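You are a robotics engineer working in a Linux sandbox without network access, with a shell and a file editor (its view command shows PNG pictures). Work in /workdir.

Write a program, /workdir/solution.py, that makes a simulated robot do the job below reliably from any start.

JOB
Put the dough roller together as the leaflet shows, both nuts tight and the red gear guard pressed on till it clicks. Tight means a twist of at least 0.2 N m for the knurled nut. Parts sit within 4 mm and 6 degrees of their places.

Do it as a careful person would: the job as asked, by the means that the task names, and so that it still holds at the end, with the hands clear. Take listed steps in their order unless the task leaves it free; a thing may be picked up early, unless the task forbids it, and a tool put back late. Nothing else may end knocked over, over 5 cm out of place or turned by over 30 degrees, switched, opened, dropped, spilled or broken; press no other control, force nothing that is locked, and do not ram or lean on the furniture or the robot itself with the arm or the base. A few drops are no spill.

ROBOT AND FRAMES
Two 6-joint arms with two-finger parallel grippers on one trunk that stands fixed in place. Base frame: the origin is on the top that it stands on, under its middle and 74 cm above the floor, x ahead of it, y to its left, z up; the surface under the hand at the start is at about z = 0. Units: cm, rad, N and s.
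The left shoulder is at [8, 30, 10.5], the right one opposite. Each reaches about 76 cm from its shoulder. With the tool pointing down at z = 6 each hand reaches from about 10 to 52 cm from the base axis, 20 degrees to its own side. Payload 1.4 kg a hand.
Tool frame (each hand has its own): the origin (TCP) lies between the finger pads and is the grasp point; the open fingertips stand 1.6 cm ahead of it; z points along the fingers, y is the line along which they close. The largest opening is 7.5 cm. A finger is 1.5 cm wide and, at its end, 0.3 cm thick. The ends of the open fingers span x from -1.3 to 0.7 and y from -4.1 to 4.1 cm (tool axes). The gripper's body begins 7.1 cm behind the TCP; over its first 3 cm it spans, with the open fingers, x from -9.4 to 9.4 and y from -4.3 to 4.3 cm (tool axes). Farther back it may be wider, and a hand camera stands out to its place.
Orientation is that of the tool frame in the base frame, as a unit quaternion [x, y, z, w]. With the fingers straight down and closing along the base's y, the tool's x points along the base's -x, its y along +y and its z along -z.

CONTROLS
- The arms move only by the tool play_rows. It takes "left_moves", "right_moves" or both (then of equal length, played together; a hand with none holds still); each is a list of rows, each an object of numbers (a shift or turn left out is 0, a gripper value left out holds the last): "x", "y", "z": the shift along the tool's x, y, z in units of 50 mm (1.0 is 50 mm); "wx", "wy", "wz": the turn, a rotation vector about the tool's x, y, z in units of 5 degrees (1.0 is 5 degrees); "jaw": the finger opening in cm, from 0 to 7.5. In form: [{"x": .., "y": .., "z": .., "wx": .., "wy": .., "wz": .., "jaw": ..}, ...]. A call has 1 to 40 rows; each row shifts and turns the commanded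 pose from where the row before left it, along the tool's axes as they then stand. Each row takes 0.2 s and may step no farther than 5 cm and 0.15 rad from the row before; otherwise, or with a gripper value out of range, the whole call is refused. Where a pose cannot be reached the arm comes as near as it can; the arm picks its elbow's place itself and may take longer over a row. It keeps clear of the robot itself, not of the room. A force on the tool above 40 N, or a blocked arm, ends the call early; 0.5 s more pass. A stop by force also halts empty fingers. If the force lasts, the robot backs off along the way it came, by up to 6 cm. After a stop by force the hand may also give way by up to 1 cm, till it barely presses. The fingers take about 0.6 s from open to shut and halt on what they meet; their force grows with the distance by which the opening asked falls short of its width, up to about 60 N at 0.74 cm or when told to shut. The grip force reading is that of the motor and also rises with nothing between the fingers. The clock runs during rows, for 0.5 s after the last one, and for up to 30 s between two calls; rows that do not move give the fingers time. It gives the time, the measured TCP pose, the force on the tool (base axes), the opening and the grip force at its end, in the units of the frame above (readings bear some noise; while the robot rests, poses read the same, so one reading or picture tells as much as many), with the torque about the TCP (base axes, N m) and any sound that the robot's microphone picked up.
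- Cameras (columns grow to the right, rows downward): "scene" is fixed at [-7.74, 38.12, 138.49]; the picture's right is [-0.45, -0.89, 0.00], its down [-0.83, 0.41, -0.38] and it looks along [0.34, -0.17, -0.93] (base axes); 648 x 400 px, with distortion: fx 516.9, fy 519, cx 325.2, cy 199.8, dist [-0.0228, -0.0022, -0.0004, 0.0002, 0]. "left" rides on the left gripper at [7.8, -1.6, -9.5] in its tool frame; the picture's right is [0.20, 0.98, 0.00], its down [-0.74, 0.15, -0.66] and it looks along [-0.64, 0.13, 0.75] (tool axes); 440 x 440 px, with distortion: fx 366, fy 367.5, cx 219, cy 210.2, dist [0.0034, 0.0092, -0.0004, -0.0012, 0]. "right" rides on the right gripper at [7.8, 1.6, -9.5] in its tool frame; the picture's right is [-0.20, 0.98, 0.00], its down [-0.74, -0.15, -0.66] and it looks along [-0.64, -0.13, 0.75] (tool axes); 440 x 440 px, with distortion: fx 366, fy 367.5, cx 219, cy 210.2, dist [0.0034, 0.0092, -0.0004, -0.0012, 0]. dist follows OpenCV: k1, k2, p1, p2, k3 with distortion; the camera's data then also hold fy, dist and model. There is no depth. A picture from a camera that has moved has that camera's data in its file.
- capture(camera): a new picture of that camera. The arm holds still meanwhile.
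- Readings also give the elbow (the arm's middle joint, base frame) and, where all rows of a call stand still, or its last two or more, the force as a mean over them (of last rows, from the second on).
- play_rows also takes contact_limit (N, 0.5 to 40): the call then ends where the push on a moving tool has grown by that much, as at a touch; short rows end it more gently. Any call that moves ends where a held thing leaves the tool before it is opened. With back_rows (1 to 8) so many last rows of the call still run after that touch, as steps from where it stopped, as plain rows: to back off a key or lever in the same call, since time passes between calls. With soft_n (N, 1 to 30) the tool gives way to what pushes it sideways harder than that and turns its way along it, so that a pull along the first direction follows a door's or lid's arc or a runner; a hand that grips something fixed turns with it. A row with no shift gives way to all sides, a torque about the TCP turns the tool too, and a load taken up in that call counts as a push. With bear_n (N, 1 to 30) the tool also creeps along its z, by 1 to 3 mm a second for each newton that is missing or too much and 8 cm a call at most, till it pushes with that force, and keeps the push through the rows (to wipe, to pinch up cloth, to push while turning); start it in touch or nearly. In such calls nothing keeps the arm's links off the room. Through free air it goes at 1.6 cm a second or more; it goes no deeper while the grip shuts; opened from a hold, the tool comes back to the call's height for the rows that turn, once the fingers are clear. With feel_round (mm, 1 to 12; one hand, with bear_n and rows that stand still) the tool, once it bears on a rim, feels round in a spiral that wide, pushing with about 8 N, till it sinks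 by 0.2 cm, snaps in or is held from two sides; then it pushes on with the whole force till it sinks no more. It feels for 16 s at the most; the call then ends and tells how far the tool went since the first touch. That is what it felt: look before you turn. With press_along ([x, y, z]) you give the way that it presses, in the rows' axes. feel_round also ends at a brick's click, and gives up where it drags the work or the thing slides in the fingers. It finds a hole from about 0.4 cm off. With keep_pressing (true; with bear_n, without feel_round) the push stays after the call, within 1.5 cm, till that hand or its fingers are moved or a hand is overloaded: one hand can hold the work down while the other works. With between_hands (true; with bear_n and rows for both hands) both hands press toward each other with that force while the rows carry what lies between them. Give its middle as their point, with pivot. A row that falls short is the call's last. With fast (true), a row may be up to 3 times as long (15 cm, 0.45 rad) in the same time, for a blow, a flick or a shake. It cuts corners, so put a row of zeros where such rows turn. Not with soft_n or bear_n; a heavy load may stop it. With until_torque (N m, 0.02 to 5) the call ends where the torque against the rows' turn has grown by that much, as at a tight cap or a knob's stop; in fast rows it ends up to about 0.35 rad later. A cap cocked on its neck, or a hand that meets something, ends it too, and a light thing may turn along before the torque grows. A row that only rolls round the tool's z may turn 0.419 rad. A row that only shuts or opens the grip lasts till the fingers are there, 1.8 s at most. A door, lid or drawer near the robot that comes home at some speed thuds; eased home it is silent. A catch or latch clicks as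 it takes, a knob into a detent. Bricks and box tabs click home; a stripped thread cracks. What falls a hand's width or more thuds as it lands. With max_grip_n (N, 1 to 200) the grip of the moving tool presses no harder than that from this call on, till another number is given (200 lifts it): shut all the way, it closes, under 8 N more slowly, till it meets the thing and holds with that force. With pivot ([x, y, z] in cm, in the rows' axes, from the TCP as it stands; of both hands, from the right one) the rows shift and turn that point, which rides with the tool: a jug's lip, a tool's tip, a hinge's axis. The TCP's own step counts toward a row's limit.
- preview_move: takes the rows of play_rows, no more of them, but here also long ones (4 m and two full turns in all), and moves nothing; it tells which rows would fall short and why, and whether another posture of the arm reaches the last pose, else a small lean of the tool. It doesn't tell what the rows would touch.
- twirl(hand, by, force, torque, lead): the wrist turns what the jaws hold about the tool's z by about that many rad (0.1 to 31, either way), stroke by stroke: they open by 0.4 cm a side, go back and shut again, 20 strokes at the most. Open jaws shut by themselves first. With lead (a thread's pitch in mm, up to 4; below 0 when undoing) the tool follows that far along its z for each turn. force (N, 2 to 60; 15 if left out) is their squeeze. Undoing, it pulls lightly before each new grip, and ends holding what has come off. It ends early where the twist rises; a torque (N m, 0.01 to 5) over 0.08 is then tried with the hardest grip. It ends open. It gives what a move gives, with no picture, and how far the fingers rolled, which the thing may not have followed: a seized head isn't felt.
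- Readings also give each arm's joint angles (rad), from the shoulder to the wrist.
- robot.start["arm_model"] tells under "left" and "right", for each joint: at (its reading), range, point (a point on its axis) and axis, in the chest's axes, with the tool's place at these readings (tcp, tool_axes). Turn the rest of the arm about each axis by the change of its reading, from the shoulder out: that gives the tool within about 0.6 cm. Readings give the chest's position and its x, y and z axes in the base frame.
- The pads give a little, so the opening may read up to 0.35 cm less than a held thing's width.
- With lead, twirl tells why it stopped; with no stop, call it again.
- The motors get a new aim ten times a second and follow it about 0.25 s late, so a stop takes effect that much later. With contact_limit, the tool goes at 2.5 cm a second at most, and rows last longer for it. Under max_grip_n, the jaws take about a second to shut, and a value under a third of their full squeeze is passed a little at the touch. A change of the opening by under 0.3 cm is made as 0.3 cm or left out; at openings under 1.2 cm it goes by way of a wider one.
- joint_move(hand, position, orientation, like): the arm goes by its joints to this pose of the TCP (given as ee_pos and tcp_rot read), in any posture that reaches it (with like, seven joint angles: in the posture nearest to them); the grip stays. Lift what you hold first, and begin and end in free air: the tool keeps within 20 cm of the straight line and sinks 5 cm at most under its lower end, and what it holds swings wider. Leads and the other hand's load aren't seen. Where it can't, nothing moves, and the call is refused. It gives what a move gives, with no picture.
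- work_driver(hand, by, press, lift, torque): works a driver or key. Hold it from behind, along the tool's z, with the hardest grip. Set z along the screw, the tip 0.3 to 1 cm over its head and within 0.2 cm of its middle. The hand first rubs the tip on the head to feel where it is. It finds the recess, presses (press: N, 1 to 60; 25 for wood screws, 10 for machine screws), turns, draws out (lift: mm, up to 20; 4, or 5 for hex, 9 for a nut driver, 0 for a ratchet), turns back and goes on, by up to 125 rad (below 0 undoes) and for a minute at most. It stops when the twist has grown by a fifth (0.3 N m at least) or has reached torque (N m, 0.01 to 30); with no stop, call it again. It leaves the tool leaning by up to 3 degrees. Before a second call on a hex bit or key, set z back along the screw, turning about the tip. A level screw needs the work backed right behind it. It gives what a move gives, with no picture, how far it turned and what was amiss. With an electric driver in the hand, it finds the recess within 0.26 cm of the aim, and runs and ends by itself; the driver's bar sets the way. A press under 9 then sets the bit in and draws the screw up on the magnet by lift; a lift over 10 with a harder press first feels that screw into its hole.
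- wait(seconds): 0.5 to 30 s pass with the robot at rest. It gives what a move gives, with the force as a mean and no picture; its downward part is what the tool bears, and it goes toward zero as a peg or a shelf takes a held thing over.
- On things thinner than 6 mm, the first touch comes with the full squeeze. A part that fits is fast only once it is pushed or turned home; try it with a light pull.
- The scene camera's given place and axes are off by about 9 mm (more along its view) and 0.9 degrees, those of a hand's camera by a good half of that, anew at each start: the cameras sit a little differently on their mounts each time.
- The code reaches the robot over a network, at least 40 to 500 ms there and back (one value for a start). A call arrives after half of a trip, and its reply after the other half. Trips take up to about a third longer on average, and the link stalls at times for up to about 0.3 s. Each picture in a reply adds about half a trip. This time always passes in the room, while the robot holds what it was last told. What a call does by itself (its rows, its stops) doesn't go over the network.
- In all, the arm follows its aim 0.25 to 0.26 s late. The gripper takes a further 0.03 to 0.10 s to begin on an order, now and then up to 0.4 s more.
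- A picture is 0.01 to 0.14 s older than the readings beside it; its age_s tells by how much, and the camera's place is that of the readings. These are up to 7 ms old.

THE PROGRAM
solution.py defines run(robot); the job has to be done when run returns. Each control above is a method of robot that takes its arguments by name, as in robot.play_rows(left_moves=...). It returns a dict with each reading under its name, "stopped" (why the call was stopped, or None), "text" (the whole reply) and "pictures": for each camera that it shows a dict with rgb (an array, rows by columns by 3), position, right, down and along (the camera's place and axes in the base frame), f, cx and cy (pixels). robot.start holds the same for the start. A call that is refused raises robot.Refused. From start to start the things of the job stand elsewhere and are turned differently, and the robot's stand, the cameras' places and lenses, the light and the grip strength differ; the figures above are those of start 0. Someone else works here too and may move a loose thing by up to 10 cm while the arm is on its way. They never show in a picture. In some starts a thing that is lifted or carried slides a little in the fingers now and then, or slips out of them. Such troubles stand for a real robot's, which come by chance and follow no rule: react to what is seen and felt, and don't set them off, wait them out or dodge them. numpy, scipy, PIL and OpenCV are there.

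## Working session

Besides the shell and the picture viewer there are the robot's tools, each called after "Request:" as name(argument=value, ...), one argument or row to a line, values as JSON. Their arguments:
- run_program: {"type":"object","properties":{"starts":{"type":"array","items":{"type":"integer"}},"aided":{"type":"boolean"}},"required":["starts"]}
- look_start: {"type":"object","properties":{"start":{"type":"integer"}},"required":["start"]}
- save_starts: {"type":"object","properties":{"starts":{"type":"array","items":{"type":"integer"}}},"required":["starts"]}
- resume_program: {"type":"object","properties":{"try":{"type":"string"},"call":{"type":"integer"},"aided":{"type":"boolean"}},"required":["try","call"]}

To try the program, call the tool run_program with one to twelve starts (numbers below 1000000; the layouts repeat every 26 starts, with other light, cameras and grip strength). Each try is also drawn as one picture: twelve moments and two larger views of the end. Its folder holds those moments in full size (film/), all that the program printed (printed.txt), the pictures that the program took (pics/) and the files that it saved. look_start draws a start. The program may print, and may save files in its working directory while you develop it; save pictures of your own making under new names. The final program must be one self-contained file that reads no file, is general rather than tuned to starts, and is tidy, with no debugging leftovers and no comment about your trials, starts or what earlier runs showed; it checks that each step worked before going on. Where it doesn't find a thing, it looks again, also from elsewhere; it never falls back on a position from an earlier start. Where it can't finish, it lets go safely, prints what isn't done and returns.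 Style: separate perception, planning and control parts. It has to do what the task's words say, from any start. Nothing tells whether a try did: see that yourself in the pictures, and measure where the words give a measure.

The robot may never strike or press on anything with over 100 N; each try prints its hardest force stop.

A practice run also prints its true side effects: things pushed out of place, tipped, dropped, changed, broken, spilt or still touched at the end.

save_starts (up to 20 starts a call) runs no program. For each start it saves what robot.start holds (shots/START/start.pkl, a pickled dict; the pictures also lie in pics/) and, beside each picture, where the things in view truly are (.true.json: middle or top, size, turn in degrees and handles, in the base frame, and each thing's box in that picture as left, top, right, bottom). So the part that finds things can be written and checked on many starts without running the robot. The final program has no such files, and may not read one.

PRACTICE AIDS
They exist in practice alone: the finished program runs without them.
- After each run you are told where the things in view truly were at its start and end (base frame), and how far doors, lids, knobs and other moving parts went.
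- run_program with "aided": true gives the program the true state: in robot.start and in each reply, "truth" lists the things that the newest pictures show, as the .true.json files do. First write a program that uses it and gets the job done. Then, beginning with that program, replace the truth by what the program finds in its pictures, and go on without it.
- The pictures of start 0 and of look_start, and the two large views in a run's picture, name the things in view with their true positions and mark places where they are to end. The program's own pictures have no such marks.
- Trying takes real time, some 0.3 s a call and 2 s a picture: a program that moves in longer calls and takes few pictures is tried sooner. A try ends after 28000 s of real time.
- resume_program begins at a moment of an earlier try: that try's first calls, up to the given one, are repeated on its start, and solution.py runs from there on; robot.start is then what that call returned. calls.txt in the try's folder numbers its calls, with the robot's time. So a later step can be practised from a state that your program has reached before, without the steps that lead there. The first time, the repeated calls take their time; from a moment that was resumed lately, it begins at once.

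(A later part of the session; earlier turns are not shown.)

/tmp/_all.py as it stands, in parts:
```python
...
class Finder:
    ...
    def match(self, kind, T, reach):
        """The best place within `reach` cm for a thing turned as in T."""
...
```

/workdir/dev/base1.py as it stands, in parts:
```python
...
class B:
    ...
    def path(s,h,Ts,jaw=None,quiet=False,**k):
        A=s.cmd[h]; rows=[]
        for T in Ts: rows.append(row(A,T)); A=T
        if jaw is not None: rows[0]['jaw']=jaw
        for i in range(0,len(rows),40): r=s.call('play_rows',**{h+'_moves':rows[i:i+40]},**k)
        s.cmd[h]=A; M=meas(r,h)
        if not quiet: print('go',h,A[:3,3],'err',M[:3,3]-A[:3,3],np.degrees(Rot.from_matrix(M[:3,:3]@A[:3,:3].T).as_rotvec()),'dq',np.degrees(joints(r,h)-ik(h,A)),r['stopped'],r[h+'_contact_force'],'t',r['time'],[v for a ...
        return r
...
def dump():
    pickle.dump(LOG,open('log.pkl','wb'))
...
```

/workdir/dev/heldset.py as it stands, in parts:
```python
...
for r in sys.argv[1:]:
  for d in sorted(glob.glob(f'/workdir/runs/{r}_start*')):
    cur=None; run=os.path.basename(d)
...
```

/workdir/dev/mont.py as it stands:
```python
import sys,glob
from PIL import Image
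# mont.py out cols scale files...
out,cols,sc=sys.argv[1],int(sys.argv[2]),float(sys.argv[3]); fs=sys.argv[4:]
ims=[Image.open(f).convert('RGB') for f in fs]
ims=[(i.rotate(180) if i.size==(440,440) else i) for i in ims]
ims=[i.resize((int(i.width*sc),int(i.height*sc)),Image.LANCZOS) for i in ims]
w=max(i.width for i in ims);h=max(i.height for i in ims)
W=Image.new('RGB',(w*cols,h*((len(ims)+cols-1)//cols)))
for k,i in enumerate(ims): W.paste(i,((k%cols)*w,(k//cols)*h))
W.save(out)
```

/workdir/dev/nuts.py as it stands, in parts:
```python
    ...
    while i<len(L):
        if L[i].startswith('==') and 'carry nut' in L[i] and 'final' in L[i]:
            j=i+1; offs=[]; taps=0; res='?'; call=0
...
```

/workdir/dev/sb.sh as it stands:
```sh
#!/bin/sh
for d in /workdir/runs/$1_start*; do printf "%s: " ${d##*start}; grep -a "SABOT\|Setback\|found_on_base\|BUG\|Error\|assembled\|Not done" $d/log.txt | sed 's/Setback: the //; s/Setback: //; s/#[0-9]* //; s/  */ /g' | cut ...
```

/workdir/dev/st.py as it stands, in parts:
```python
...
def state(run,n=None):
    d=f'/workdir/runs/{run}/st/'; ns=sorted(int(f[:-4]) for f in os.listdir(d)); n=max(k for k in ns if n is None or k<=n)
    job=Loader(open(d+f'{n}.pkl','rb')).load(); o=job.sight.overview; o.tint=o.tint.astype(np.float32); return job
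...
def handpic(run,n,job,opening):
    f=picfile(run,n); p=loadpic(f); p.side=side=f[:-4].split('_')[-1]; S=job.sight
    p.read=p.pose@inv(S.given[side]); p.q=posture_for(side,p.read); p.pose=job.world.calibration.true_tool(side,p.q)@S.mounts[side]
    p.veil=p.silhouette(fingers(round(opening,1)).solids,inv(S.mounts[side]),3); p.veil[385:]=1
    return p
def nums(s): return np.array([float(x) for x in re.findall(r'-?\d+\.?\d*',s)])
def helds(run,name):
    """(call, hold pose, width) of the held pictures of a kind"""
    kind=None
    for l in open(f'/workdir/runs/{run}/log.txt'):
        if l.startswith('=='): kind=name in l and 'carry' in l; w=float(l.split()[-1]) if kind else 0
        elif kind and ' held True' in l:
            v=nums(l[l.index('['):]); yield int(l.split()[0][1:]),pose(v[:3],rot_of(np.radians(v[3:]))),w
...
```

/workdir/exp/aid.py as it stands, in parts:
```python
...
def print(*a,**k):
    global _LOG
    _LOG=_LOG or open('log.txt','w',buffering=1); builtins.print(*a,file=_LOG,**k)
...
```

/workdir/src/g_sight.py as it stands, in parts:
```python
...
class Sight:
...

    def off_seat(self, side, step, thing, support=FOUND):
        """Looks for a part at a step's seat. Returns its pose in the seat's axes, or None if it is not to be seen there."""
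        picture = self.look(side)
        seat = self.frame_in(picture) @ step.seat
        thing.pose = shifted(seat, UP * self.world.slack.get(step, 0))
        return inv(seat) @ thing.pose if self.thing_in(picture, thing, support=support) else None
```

View /tmp/m.jpg

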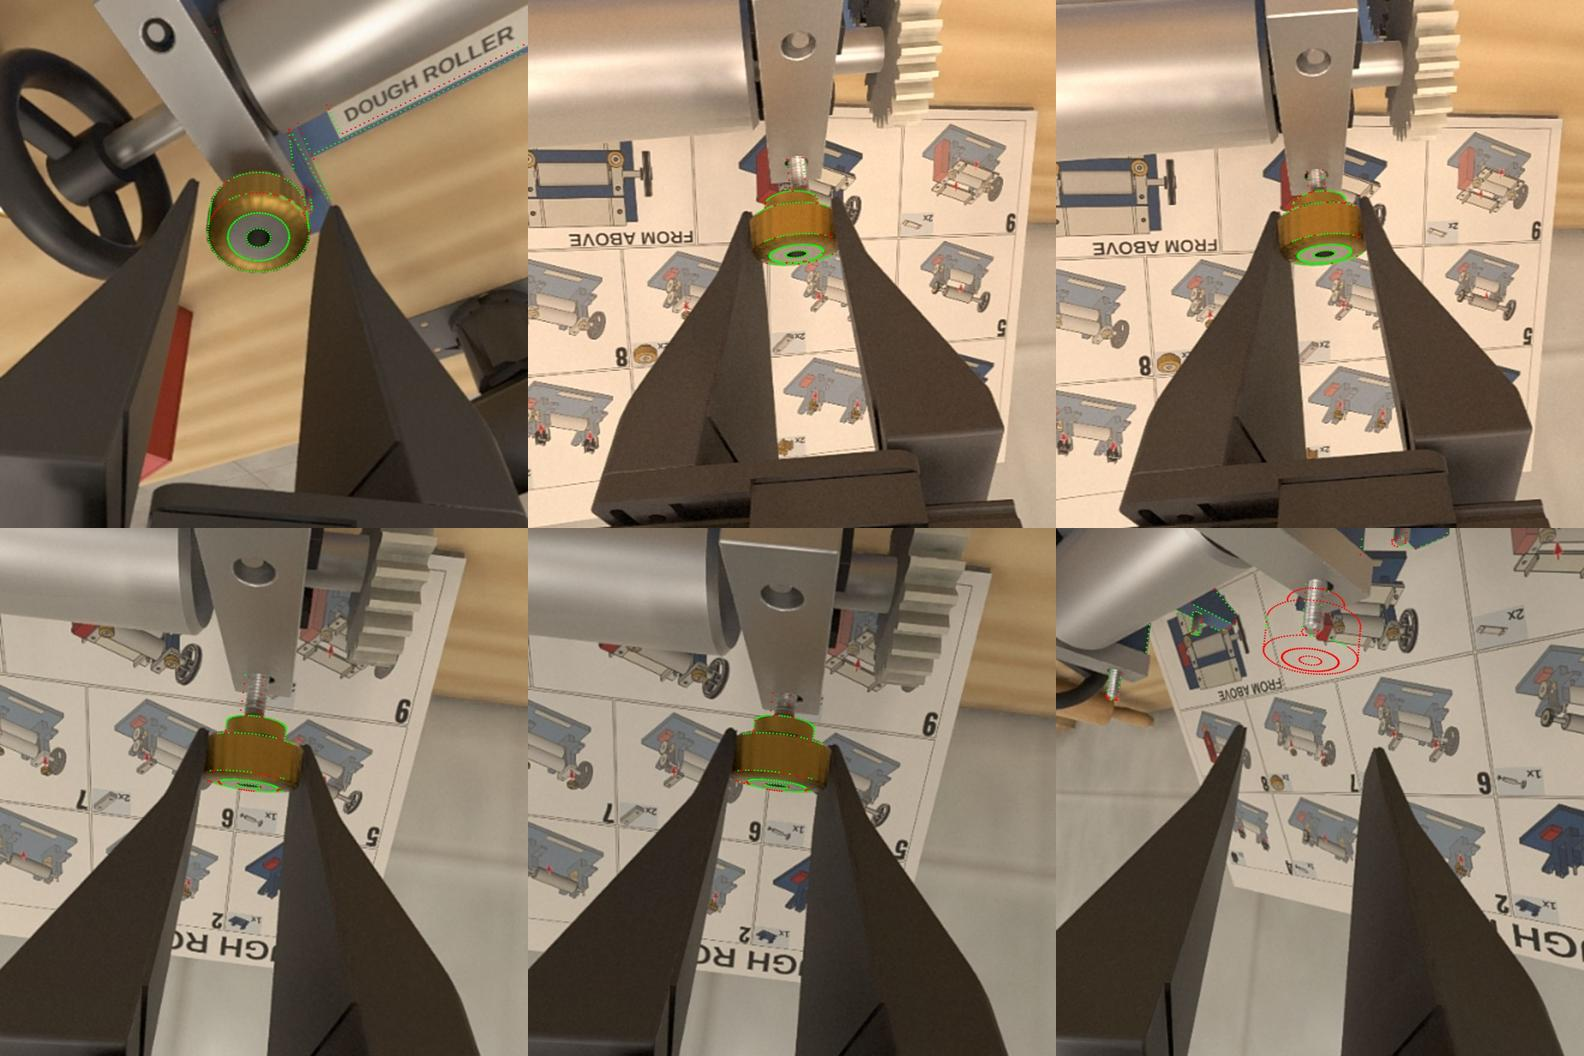

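```bash
cd /workdir/dev && cat > _a.py <<'E'
from st import *
rows=[]; nuts=[]
for r in ('036','038','043','044'):
  for d in sorted(glob.glob(f'/workdir/runs/{r}_start*')):
    ctx=''; last=None
    for l in open(d+'/log.txt',errors='ignore'):
        if l.startswith('=='): ctx=' '.join(l.split()[3:5]); first=True
        if m:=re.match(r'  #(\d+) frame (.) ([\d.]+)/(\d+) (\[.*\])',l):
            v=nums(m[5]); rows.append((int(m[4]),abs(v[2]),v[4],os.path.basename(d),int(m[1]),ctx))
        if ctx=='carry nut' and 'off z13' in l: last=nums(l[l.index('['):l.index(']')])
        if ctx=='carry nut' and 'off_seat' in l and first and r>='043': first=False; nuts.append((last[2],None if 'None' in l else nums(l)[2]))
a=np.array([r[:3] for r in rows])
for lo,hi in ((0,150),(150,200),(200,260),(260,330),(330,450),(450,700),(700,3000)):
    s=a[(a[:,0]>lo)&(a[:,0]<=hi)]; print(lo,hi,len(s),'z',np.percentile(s[:,1],[50,90,99,100]).round(2),'tilt',np.percentile(s[:,2],[50,90,99,100]).round(1))
import collections
print(collections.Counter((r[3],r[5]) for r in rows if r[1]>0.45 or r[2]>1.2))
print(sorted((float(a),b and float(b)) for a,b in nuts if b is not None),[a for a,b in nuts if b is None])
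pickle.dump(rows,open('/tmp/frows.pkl','wb'))
E
python _a.py; grep -a -B45 "plate is not to be seen" ../runs/044_start135/log.txt | grep -av "held True" | sed 's/  */ /g' | cut -c1-130 | tail -36
```

```text
0 150 479 z [0.  0.1 1.1 1.7] tilt [0.1 0.4 3.9 6.5]
150 200 294 z [0.1 0.8 1.3 2.2] tilt [0.4 0.9 2.  5.1]
200 260 201 z [0.1 0.9 1.4 1.9] tilt [0.5 1.3 2.5 4.4]
260 330 136 z [0.1 0.1 0.5 0.6] tilt [0.3 0.8 2.3 3.1]
330 450 210 z [0.  0.1 0.3 0.3] tilt [0.2 0.8 1.3 2.2]
450 700 305 z [0.  0.1 0.2 0.3] tilt [0.2 0.5 0.8 1.4]
700 3000 259 z [0.  0.1 0.2 0.5] tilt [0.1 0.3 0.7 1.7]
Counter({('044_start67', 'tighten left'): 92, ('043_start65', 'tighten left'): 8, ('038_start72', 'tighten right'): 6, ('044_start70', 'tighten right'): 6, ('036_start79', 'tighten left'): 4, ('044_start135', 'plate'): 3, ('043_start1031', 'tighten left'): 2, ('043_start78', 'carry plate'): 2, ('044_start67', 'carry plate'): 2, ('036_start109', 'carry plate'): 1, ('036_start55', 'carry cap'): 1, ('036_start55', 'carry plate'): 1, ('036_start61', 'carry plate'): 1, ('036_start69', 'tighten left'): 1, ('036_start86', 'carry nut'): 1, ('038_start127', 'carry cap'): 1, ('038_start127', 'carry nut'): 1, ('038_start56', 'carry plate'): 1, ('038_start63', 'carry cap'): 1, ('038_start63', 'carry nut'): 1, ('038_start63', 'carry plate'): 1, ('038_start64', 'carry plate'): 1, ('038_start72', 'carry handwheel'): 1, ('043_start1023', 'carry cap'): 1, ('043_start1023', 'carry plate'): 1, ('043_start78', 'carry cap'): 1, ('043_start80', 'carry cap'): 1, ('044_start109', 'carry tall'): 1, ('044_start109', 'carry plate'): 1, ('044_start153', 'carry cap'): 1, ('044_start161', 'carry guard'): 1, ('044_start74', 'carry cap'): 1, ('044_start94', 'carry plate'): 1})
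[(-0.21, 0.6), (-0.17, 0.7), (-0.08, 0.6), (-0.07, 0.7), (-0.05, 0.7), (-0.03, 0.6), (-0.03, 0.6), (-0.03, 0.7), (-0.02, 0.6), (-0.0, 0.6), (0.0, 0.7), (0.02, 0.6), (0.02, 0.7), (0.04, 0.6), (0.04, 0.7), (0.07, 0.7), (0.08, 0.7), (0.09, 0.7), (0.09, 0.7), (0.09, 0.7), (0.1, 0.7), (0.12, 0.6), (0.13, 0.6), (0.17, 0.7), (0.18, 0.6), (0.18, 0.7), (0.21, 0.7), (0.25, 0.5), (0.26, 0.7), (0.3, 0.7), (0.32, 0.6), (0.38, 0.6), (0.4, 0.7)] [np.float64(0.24), np.float64(0.36)]
 off z9.3 [-0.02 -0.11 -0.66] 0.4deg frame 0.67/32 F [-0.2 -1.1 -0.5]
 #883 r {'seconds': 1.2} [18.36, -56.31, 24.07] F [1.2, 0.1, 0.3] M [0.01, -0.01, 0.03] o 0.0 
 off z9.3 [-0.08 0.17 -1.14] 1.5deg frame 0.71/31 F [-0.3 0.1 -1.4]
 #886 tap 
 off z7.6 [0.21 0.17 0.57] 1.6deg frame 0.67/37 F [ 2.3 0.3 -0.5]
 #888 l {'contact_limit': 8} STOP:row 2 (left hand): touch [64.61, 22.16, 11.19] F [0.8, -1.9, -1.1] M [0.02, 0.01, -0.02] o 0.29 
 #889 l {'contact_limit': 8} STOP:row 2 (left hand): touch [64.59, 22.19, 10.96] F [5.7, -1.3, 0.8] M [0.05, 0.01, 0.04] o 0.29 
 #890 l {'contact_limit': 8} STOP:row 2 (left hand): touch [64.5, 22.1, 10.57] F [1.7, 0.3, -0.3] M [0.03, -0.03, -0.01] o 0.29 
 #891 l {'contact_limit': 8} STOP:row 2 (left hand): touch [64.48, 22.11, 10.53] F [-0.2, -0.4, 0.1] M [0.06, -0.01, 0.01] o 0.29 
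 #892 held False 0.00/0 [ 4.03 -5.81 1.82 104.31 -104.06 -36.74]
 off z7.6 [ 0.45 0.56 -0.38] 0.7deg frame 0.69/45 F [-0.2 -0.4 0.1]
 #893 felt miss [-0.1 0.06 -0.54] [-0.4 -0.4 -1.4]
 #894 r {'seconds': 1.2} [18.38, -56.29, 24.09] F [-0.2, -0.9, -0.2] M [-0.03, 0.0, -0.02] o 0.0 
 off z9.3 [ 0.55 1.49 -0.71] 3.2deg frame 0.72/35 F [-0.5 -0.1 -0.6]
 #897 r {'seconds': 1.2} [18.38, -56.29, 24.09] F [0.4, -0.8, 0.5] M [0.01, 0.0, -0.04] o 0.0 
 off z9.3 [0.06 0.16 0.25] 0.2deg frame 0.62/35 F [ 1.4 0. -0.9]
 #899 tap 
 off z7.6 [-0.03 -0.04 0.91] 2.0deg frame 0.57/34 F [ 2.5 -0.1 0.1]
 #901 l {'contact_limit': 8} STOP:row 2 (left hand): touch [65.75, 21.48, 11.04] F [1.3, -0.5, 0.2] M [0.08, 0.0, 0.02] o 0.29 
 #902 l {'contact_limit': 8} STOP:row 2 (left hand): touch [65.82, 21.58, 10.75] F [8.6, -1.5, 1.4] M [0.08, 0.06, 0.01] o 0.29 
 #903 l {'contact_limit': 8} STOP:row 2 (left hand): touch [65.81, 21.61, 10.64] F [-1.4, 0.5, 0.0] M [0.0, -0.02, -0.03] o 0.29 
 #904 r {'seconds': 1.2} [18.39, -56.29, 24.09] F [-0.4, 0.3, 0.6] M [0.02, -0.01, 0.04] o 0.0 
 #905 held False 0.00/0 [ 4.37 -5.61 0.91 104.25 -103.46 -36.56]
 off z7.6 [-0.01 -0.15 0.25] 1.1deg frame 0.69/28 F [ 0.7 -0.4 0.7]
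 #908 r {'seconds': 1.2} [18.4, -56.29, 24.09] F [0.8, 0.2, 1.5] M [0.01, 0.02, 0.02] o 0.0 
 #909 frame l 0.44/34 [57. 15.8 0. 92.2 0. ]
 #909 thing plate False 0.26/175 [63.6 16.1 7.6 92.2 0. ]
 off_seat None
 #912 frame l 0.51/162 [57. 15.8 -0. 92. 0.7]
 #912 thing plate False 0.30/308 [63.6 16.1 7.6 92. 0.7]
 off_seat None
 #914 frame l 0.54/394 [57.1 16.1 0. 92.4 0.9]
 #914 thing plate False 0.25/399 [63.6 16.4 7.7 92.4 0.9]
 off_seat None
 #914 - plate [63.6 16.4 7.7 92.4 0.9]
Setback: the plate is not to be seen on the frame
```

```bash
cd /workdir && python dev/mont.py /tmp/m.jpg 3 0.6 runs/044_start135/ov/{884,887,892,900,905,909}.jpg; awk '/^== #865 /,/Setback/' runs/044_start135/log.txt | grep -a "held\|^==" | sed 's/  */ /g' | cut -c1-190; for s in 109 161; do grep -a "^== .*carry plate.*final" runs/044_start$s/log.txt | sed 's/  */ /g' | cut -c1-190; done
```

```text
== #865 t1982 carry plate left cost 18.6 final from [ 38.7 5.9 0.1 -133.2 0.3] to [ 63.6 16.1 7.6 -87.8 0. ] grip [ -5.6 1.3 2.3 -104.1 104.1 37.9] 0.4
 #872 held True 0.72/291 [ 2.61 -5.61 0.88 104.07 -104.19 -37.76]
 #875 held True 0.63/130 [ 2.34 -5.7 0.64 104.71 -104.7 -36.56]
 #878 held True 0.63/83 [ 2.96 -5.72 0.95 104.61 -104.84 -36.62]
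 #881 held True 0.65/90 [ 3.16 -5.76 1.29 104.59 -104.76 -36.18]
 #884 held True 0.56/118 [ 3.94 -5.83 1.84 104.66 -104.76 -36.33]
 #887 held True 0.57/114 [ 4.03 -5.81 1.82 104.31 -104.06 -36.74]
 #892 held False 0.00/0 [ 4.03 -5.81 1.82 104.31 -104.06 -36.74]
 #895 held True 0.50/120 [ 4.85 -5.74 1.44 103.91 -104.27 -37. ]
 #898 held True 0.39/171 [ 4.85 -5.74 1.44 103.91 -104.27 -37. ]
 #900 held True 0.55/123 [ 4.37 -5.61 0.91 104.25 -103.46 -36.56]
 #905 held False 0.00/0 [ 4.37 -5.61 0.91 104.25 -103.46 -36.56]
== #869 t1813 carry plate left cost 3.5 final from [ 37.8 1.6 0.1 -128.5 0.4] to [ 50.1 15.4 7.6 -88.4 0. ] grip [ -5.6 -1.2 2.4 -122. 122. 10.7] 0.4
== #916 t1930 carry plate left cost 18.4 final from [ 35.5 -0.4 0.2 -131. 0.4] to [ 63.4 15.8 7.6 -88.3 0. ] grip [ -5.6 1.3 2.3 -104.1 104.1 37.9] 0.4
== #725 t1628 carry plate left cost 3.5 final from [ 25.6 -10.3 0.3 -125.9 0.5] to [ 50.3 15.6 7.6 -87.5 0. ] grip [ -5.6 -1.2 2.4 -122. 122. 10.7] 0.4
== #767 t1749 carry plate left cost 18.3 final from [ 35.5 3.5 0.1 -144.5 0.3] to [ 63.5 16.3 7.6 -87.4 0. ] grip [ -5.6 1.3 2.3 -104.1 104.1 37.9] 0.4
```

View /tmp/m.jpg

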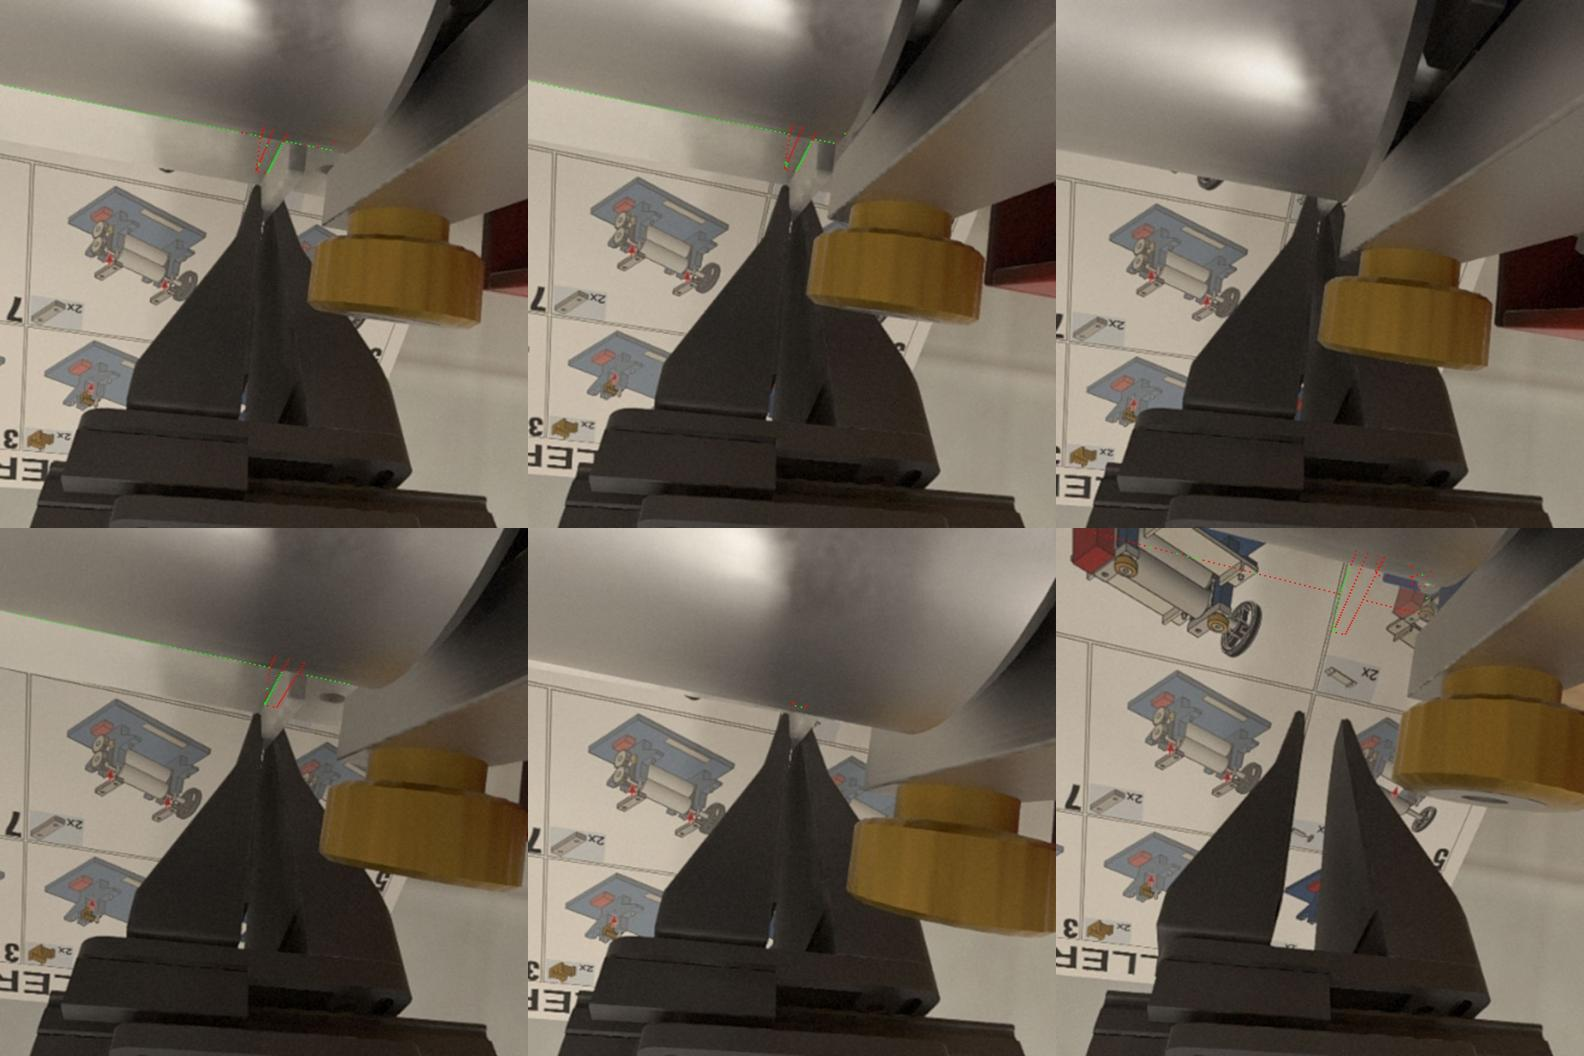

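```bash
cd /workdir && sed -n '/^class Solid/,/^def /p' src/a_geometry.py; sed -n '/def cast/,$p' src/a_geometry.py | tail -n +12; grep -a -c "not on its stud" runs/0{35,36,38,43,44}*/log.txt | grep -v ":0"; cd dev; cat > _a.py <<'E'
from st import *
for run,ns in (('044_start153',(418,420,426)),('044_start109',(332,334,340))):
    job=state(run,ns[0])
    for n in ns:
        p=handpic(run,n,job,2.6); print(run,n,p.read[:3,3],np.degrees(p.q).round(0))
E
python _a.py
```

```text
class Solid:
    """A convex body between two rings of corners; a smooth one has no edges along its side."""

    def __init__(self, low, high, paint, smooth=False):
        self.low, self.high = np.array(low, float), np.array(high, float)
        self.paint, self.smooth = paint, smooth
        self.corners = np.vstack([self.low, self.high])
        self.middle = self.corners.mean(0)
        self.radius = np.linalg.norm(self.corners - self.middle, axis=1).max()
        ahead_low, ahead_high = np.roll(self.low, -1, 0), np.roll(self.high, -1, 0)
        sides = np.cross(ahead_high - self.low, self.high - ahead_low)
        ends = [np.cross(ring, np.roll(ring, -1, 0)).sum(0) for ring in (self.low, self.high)]
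        anchors = np.vstack([(self.low + ahead_high) / 2, self.low[:1], self.high[:1]])
        normals = unit(np.vstack([sides] + ends))
        self.normals = normals * np.sign(((anchors - self.middle) * normals).sum(1))[:, None]
        self.offsets = (self.corners @ self.normals.T).max(0)

    def depth(self, points):
        """How far the points lie outside (below 0: inside)."""
        return (points @ self.normals.T - self.offsets).max(-1)

    def entry(self, eye, rays):
        """The multiple of each ray at which it enters, or infinity."""
        gap = self.offsets - self.normals @ eye
        rate = rays @ self.normals.T
        rate = np.where(np.abs(rate) < 1e-12, 1e-12, rate)
        t = gap / rate
        enter = np.where(rate < 0, t, -np.inf).max(1)
        leave = np.where(rate > 0, t, np.inf).min(1)
        return np.where((enter < leave) & (leave > 0), enter, np.inf)

    def moved(self, T):
        return Solid(apply(T, self.low), apply(T, self.high), self.paint, self.smooth)


def ring(outline, axis, at):
        return nearest, which

    def hides(self, eye, points, slack=0.0):
        rays = points - eye
        return self.cast(eye, rays)[0] < 1 - slack / np.linalg.norm(rays, axis=1)

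    def seen_from(self, eye):
        """The indices of the edge points that the body itself leaves in view."""
        facing = np.einsum('nij,nj->ni', self.sides, self.points - eye)
        index = np.flatnonzero(~self.smooth | (facing[:, 0] * facing[:, 1] < 0))
        return index[~self.hides(eye, self.points[index], 0.05)]
044_start153 418 [ 54.243 -13.162  15.821] [19. 38. 48. 62. 89. -0.]
044_start153 420 [ 54.159 -12.875  15.428] [19. 39. 48. 62. 89.  0.]
044_start153 426 [ 54.599 -12.772  18.172] [ 23.  44.  32.  74. 108.  35.]
044_start109 332 [58.192 23.258 15.179] [ 7. 32. 64. 45. 89. -2.]
044_start109 334 [58.204 23.2   14.686] [ 7. 33. 63. 46. 89. -2.]
044_start109 340 [58.515 23.77  18.121] [  1.  46.  32.  72.  60. -43.]
```

```bash
cd /workdir; ls; wc -l src/*.py; cat mk.sh; ls sabotage.txt resume.txt 2>&1
```

```text
dev
exp
mk.sh
old
pics
resume.txt
runs
shots
solution.py
src
start0
   247 src/a_geometry.py
   163 src/b_kinematics.py
   265 src/c_parts.py
   239 src/d_edges.py
   196 src/d_tints.py
    87 src/e_calibration.py
   115 src/f_world.py
   260 src/g_sight.py
   229 src/h_space.py
   266 src/i_grips.py
   205 src/j_arms.py
   176 src/k_scout.py
   219 src/l_handler.py
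   135 src/m_job.py
  2802 total
#!/bin/sh
# mk.sh [final]: builds solution.py from src (with the dev spy unless "final")
cd /workdir
if [ "$1" = final ]; then cat src/*.py > solution.py; else cat src/*.py exp/aid.py > solution.py; fi
python -c "import solution" && wc -l solution.py
ls: cannot access 'sabotage.txt': No such file or directory
resume.txt
```

```bash
cd /workdir; cat src/l_handler.py
```

```text
# ======================================================================================
# Control: handling the parts
# ======================================================================================

SEATED, ASTRAY = 0.42, 0.7
PLATE_SEATED, PLATE_ON_PINS = 0.65, 1.1
NUT_SQUEEZE, NUT_TWIST = 40, 0.33
CLIP_FORCES = (24, 26, 28, 30)
# Where each try aims, counted from where the pictures put the hole.
PROBES = ring(np.vstack([np.zeros((4, 2)), circle((0, 0), 0.16, 5)[[0, 2, 4, 1, 3]], circle((0, 0), -0.28, 7)[[0, 2, 4, 6, 1, 3, 5]]]), 2, 0)


class Handler:
    """Picks parts up, puts them down, fits them to the frame and makes them fast."""

    def __init__(self, world, arms, sight):
        self.world, self.arms, self.sight = world, arms, sight

    def hover(self, side, thing, grip):
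        """Brings the open fingers over a part, and follows it until a picture shows it where it was thought to be.
        Returns the tool's pose for the grip."""
        for _ in range(3):
            thought = thing.pose @ grip.pose
            self.arms.travel_to(side, backed_off(thought), widest_opening(self.world, side, thing, thought, grip.width))
            gone = self.sight.is_gone(side, thing)
            T, thing.exact = thing.pose @ grip.pose, False
            if gone:
                break
            if distance(thought, T)[0] < 1.5:
                if has_room(self.world, side, T, [thing]):
                    return T
                break
        raise Setback('the %s is not where the hand expects it' % thing.kind.name)

    def pick(self, hop):
        world, arms, side, grip, thing = self.world, self.arms, hop.side, hop.grip, hop.thing
        thing.pose = hop.start
        T, opening = self.hover(side, thing, grip), world.openings[side]
        arms.settle(side, arms.within_reach(side, backed_off(T, APPROACH - 0.3)))
        miss = arms.settle(side, arms.within_reach(side, T), 12)
        sunk = np.clip((world.tool(side) - T)[2, 3], 0, max(0, -thing.lowest))
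        T = shifted(T, UP * sunk)
        if miss - sunk > 0.6:
            raise Setback('the fingers do not get round the %s' % thing.kind.name)
        if not arms.shut_on(side, grip.width):
            arms.set_jaw(side, opening)
            raise Setback('the fingers missed the %s' % thing.kind.name)
        self.sight.overview.forget(thing)
        play = step_to(world.tool(side), T) * [1, 0, 1, 0, 1, 0]
        world.holds[side], thing.exact = Hold(thing, nudged(np.eye(4), play) @ inv(grip.pose), grip.width), True
        self.lift(side)
        if not self.sight.held_in(self.sight.look(side)):
            raise Setback('the %s does not sit well between the fingers' % thing.kind.name)

    def lift(self, side):
        """Lifts the held part clear of everything. If it does not come, lets go of it where it is."""
        thing = self.world.holds[side].thing
        T = self.arms.within_reach(side, shifted(self.world.tool(side), UP * lift_to_clear(self.world, thing)))
        if not self.arms.feel_to(side, T, 20):
            self.let_go(side)
            raise Setback('the %s does not come up' % thing.kind.name)

    def let_go(self, side):
        """Opens the fingers and draws them up clear of the part."""
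        self.arms.unload(side)
        hold, self.world.holds[side] = self.world.holds[side], None
        hold.thing.exact = False
        self.sight.overview.forget(hold.thing)
        self.arms.set_jaw(side, opened(hold.width, TIGHT_GAP))
        tips = apply(self.world.tool(side), fingers(3.0).corners)[:, 2].min()
        self.arms.rise(side, np.clip(hold.thing.extent[:, 2].max() - tips + 1, 2.2, 8))

    def put_down(self, side, place):
        hold = self.world.holds[side]
        self.arms.travel_to(side, shifted(place @ inv(hold.pose), UP * APPROACH))
        self.sight.held_in(self.sight.look(side))
        self.arms.glide(side, self.arms.within_reach(side, shifted(place @ inv(hold.pose), UP * 0.8)))
        self.lower(side, 2.1)

    def lower(self, side, depth, limit=6):
        """Lowers the held part until it bears on something, and lets go of it."""
        thing = self.world.holds[side].thing
        self.arms.feel_to(side, self.arms.within_reach(side, shifted(self.world.tool(side), -UP * depth)), limit, 0.25)
        self.world.strayed[thing.kind] = thing.middle
        self.let_go(side)

    def misplacement(self, side, place):
        """Looks at the held part and the frame. Returns how the part is off a place in the frame's axes, as a shift
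        and an angle, and the tool's pose that puts it there."""
        picture, hold = self.sight.look(side), self.world.holds[side]
        self.sight.held_in(picture)
        frame, place = self.sight.frame_in(picture), shifted(place, hold.bias)
        T = self.arms.within_reach(side, frame @ place @ inv(hold.pose), (frame @ place)[:3, 3])
        return (inv(frame) @ hold.thing.pose - place)[:3, 3], distance(self.world.tool(side), T)[1], T

    def line_up(self, side, place):
        """Brings the held part to a free place in the frame's axes. Returns the tool's pose for that."""
        for _ in range(4):
            shift, angle, T = self.misplacement(side, place)
            if np.linalg.norm(shift[:2]) < 0.3 and abs(shift[2]) < 0.5 and angle < 1.2 * DEG:
                break
            self.arms.glide(side, T)
        return T

    def rejudge_distance(self, side, height):
        """A plate that bears on its pins but seems to stand higher is farther from the camera than it seems.
        Takes that into account, and returns whether it makes a difference."""
        hold = self.world.holds[side]
        change = np.clip(hold.bias[2] + height - PLATE_ON_PINS, 0, 0.7) - hold.bias[2]
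        if hold.thing.kind is not PLATE or abs(change) < 0.2:
            return False
        sight = (inv(self.world.frame.pose) @ self.world.tool(side))[:3, :3] @ unit((self.sight.mounts[side] - hold.pose)[:3, 3] * [1, 0, 1])
        hold.bias = (hold.bias[2] + change) * np.r_[sight[:2] / max(sight[2], 0.6), 1]
        return True

    def insert(self, side, start, place, overshoot):
        """Moves the held part from a free place in the frame's axes into a narrow one. Friction leaves the hand off its aim
        by the same amount whenever it comes the same way, so the miss of one try is made good in the next."""
        world, arms, hold, aim = self.world, self.arms, self.world.holds[side], None
        lead = (start - place)[:3, 3]
        back, way = unit(lead), -world.frame.pose[:3, :3] @ unit(lead)
        for attempt, probe in enumerate(PROBES):
            if aim is None:
                aim, length, held = self.line_up(side, start), np.linalg.norm(lead), hold.pose
            if not has_room(world, side, world.frame.pose @ shifted(place, 0.25 * back) @ inv(hold.pose)):
                raise Setback('the %s has shifted too far in the fingers' % hold.thing.kind.name)
            stir = 0.6 * (attempt % 3 == 2)
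            stopped = arms.tap(side, shifted(aim, probe), way, 1.15, stir)
            shift, angle, T = self.misplacement(side, place)
            if SEATED < shift @ back < length - 0.65 and np.linalg.norm(np.cross(shift, back)) < ASTRAY:
                arms.feel_to(side, shifted(T, way * overshoot), 8, 0.4)
                shift, angle, T = self.misplacement(side, place)
            left, (slid, swung) = shift @ back, distance(held, hold.pose)
            seated = left < (PLATE_SEATED - hold.bias[2] / 2 if hold.thing.kind is PLATE else SEATED)
            if np.linalg.norm(np.cross(shift, back)) > ASTRAY or not seated and (slid > 0.5 or max(swung, angle) > 3.5 * DEG):
                arms.feel_to(side, arms.within_reach(side, shifted(world.tool(side), way * (left - np.linalg.norm(lead)))), 15)
                aim = None
            elif seated:
                return
            elif not stopped and self.rejudge_distance(side, left):
                aim = None
            elif left < length - 0.65:
                length = left + 0.4
                aim = arms.within_reach(side, shifted(T, -way * length))
            elif not stir:
                here, there = hold.thing.pose, shifted(T @ hold.pose, probe - way * left)
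                aim = shifted(turned(aim, here[:3, 3], yaw_of(there @ inv(here))), (there - here)[:3, 3])
        raise Setback('the %s does not go in' % hold.thing.kind.name)

    def clip_on(self, side, seat):
        """Sets the held part right over its clip and presses it down until it clicks."""
        hold, above, forces = self.world.holds[side], shifted(seat, 0.35 * UP), list(CLIP_FORCES)
        aim = shifted(self.misplacement(side, above)[2], 0.35 * UP)
        for attempt in range(12):
            self.arms.tap(side, aim, -UP, 0.35)
            shift, angle, T = self.misplacement(side, above)
            if np.abs(shift[:2]).max() > ASTRAY or not forces:
                break
            aim = self.arms.within_reach(side, shifted(T, UP * shift[2]) @ inv(self.world.tool(side)) @ aim, hold.thing.pose[:3, 3])
            ready = np.abs(shift[:2]).max() < 0.13 and angle < 1.5 * DEG
            if shift[2] < 0.8 and (ready or attempt % 3 == 2) and self.arms.press_to_click(side, forces.pop(0)):
                return
        raise Setback('the %s does not click' % hold.thing.kind.name)

    def fit(self, hop):
        """Brings the held part along its way to its seat, and lets go of it there."""
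        world, side, step, hold = self.world, hop.side, hop.step, self.world.holds[hop.side]
        seat = step.kind.twin_nearest(step.seat, inv(world.frame.pose) @ hop.goal)
        entries = [world.frame.pose @ shifted(seat, step.way[0] + UP * extra) @ inv(hold.pose) for extra in (1.2, 0.7, 0.2)]
        self.arms.travel_to(side, next((T for T in entries if self.arms.reaches(side, T)), entries[-1]))
        passed = []
        try:
            for start, end in step.legs:
                passed.append(shifted(seat, start))
                self.insert(side, passed[-1], shifted(seat, end), 0.5 * (start is step.way[-1] and step.kind is not GUARD))
            if step.kind is NUT:
                self.start_thread(side, step)
            elif step.kind is GUARD:
                self.clip_on(side, seat)
        except Setback:
            for place in passed[::-1] if world.holds[side] else ():
                self.arms.feel_to(side, self.arms.within_reach(side, world.frame.pose @ place @ inv(hold.pose)), 15)
            raise
        world.set_in(step, hop.thing)
        self.let_go(side)

    def start_thread(self, side, step):
        """Gives the held nut, which sits on its stud's smooth tip, its first turn."""
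        world = self.world
        tools, fine = circling(world, side, world.holds[side].thing, shifted(world.tool(side), -UP * 0.4), world.seat(step)[:3, 3])
        self.arms.through(side, tools[:np.r_[True, fine[1:], False].argmin()], pressing=True)

    def tighten(self, side, step, stroke):
        """Turns a nut down, stroke by stroke, until it has reached its seat and its twist stops a stroke at once."""
        world, arms, nut, opening = self.world, self.arms, self.world.seated[step], opened(NUT_WIDTH, TIGHT_GAP + 0.2)
        arms.travel_to(side, backed_off(pose(nut.pose[:3, 3]) @ stroke[0], 2.2), opening)
        for _ in range(10 * 60 // len(stroke)):
            arms.glide(side, pose(nut.pose[:3, 3]) @ stroke[0])
            off = self.sight.off_seat(side, step, nut)
            if off is not None:
                world.slack[step] = np.clip(off[2, 3], 0, step.catch + 0.2)
            world.refresh()
            tools = pose(nut.pose[:3, 3]) @ stroke
            if not arms.shut_on(side, NUT_WIDTH, NUT_SQUEEZE):
                arms.set_jaw(side, opening, max_grip_n=200)
                world.lose(world.unseat(step))
                raise Lost('the nut is not on its stud')
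            try:
                stopped = arms.through(side, tools[1:], until_torque=NUT_TWIST)
                reached = np.argmin([distance(T, world.tool(side))[1] for T in tools])
            finally:
                arms.set_jaw(side, opening, max_grip_n=200)
            if stopped and reached < 5 and world.slack[step] < 0.3:
                del world.slack[step]
                return arms.rise(side, APPROACH)
            arms.through(side, tools[reached::-1])
        raise Setback('the nut does not get tight')
```

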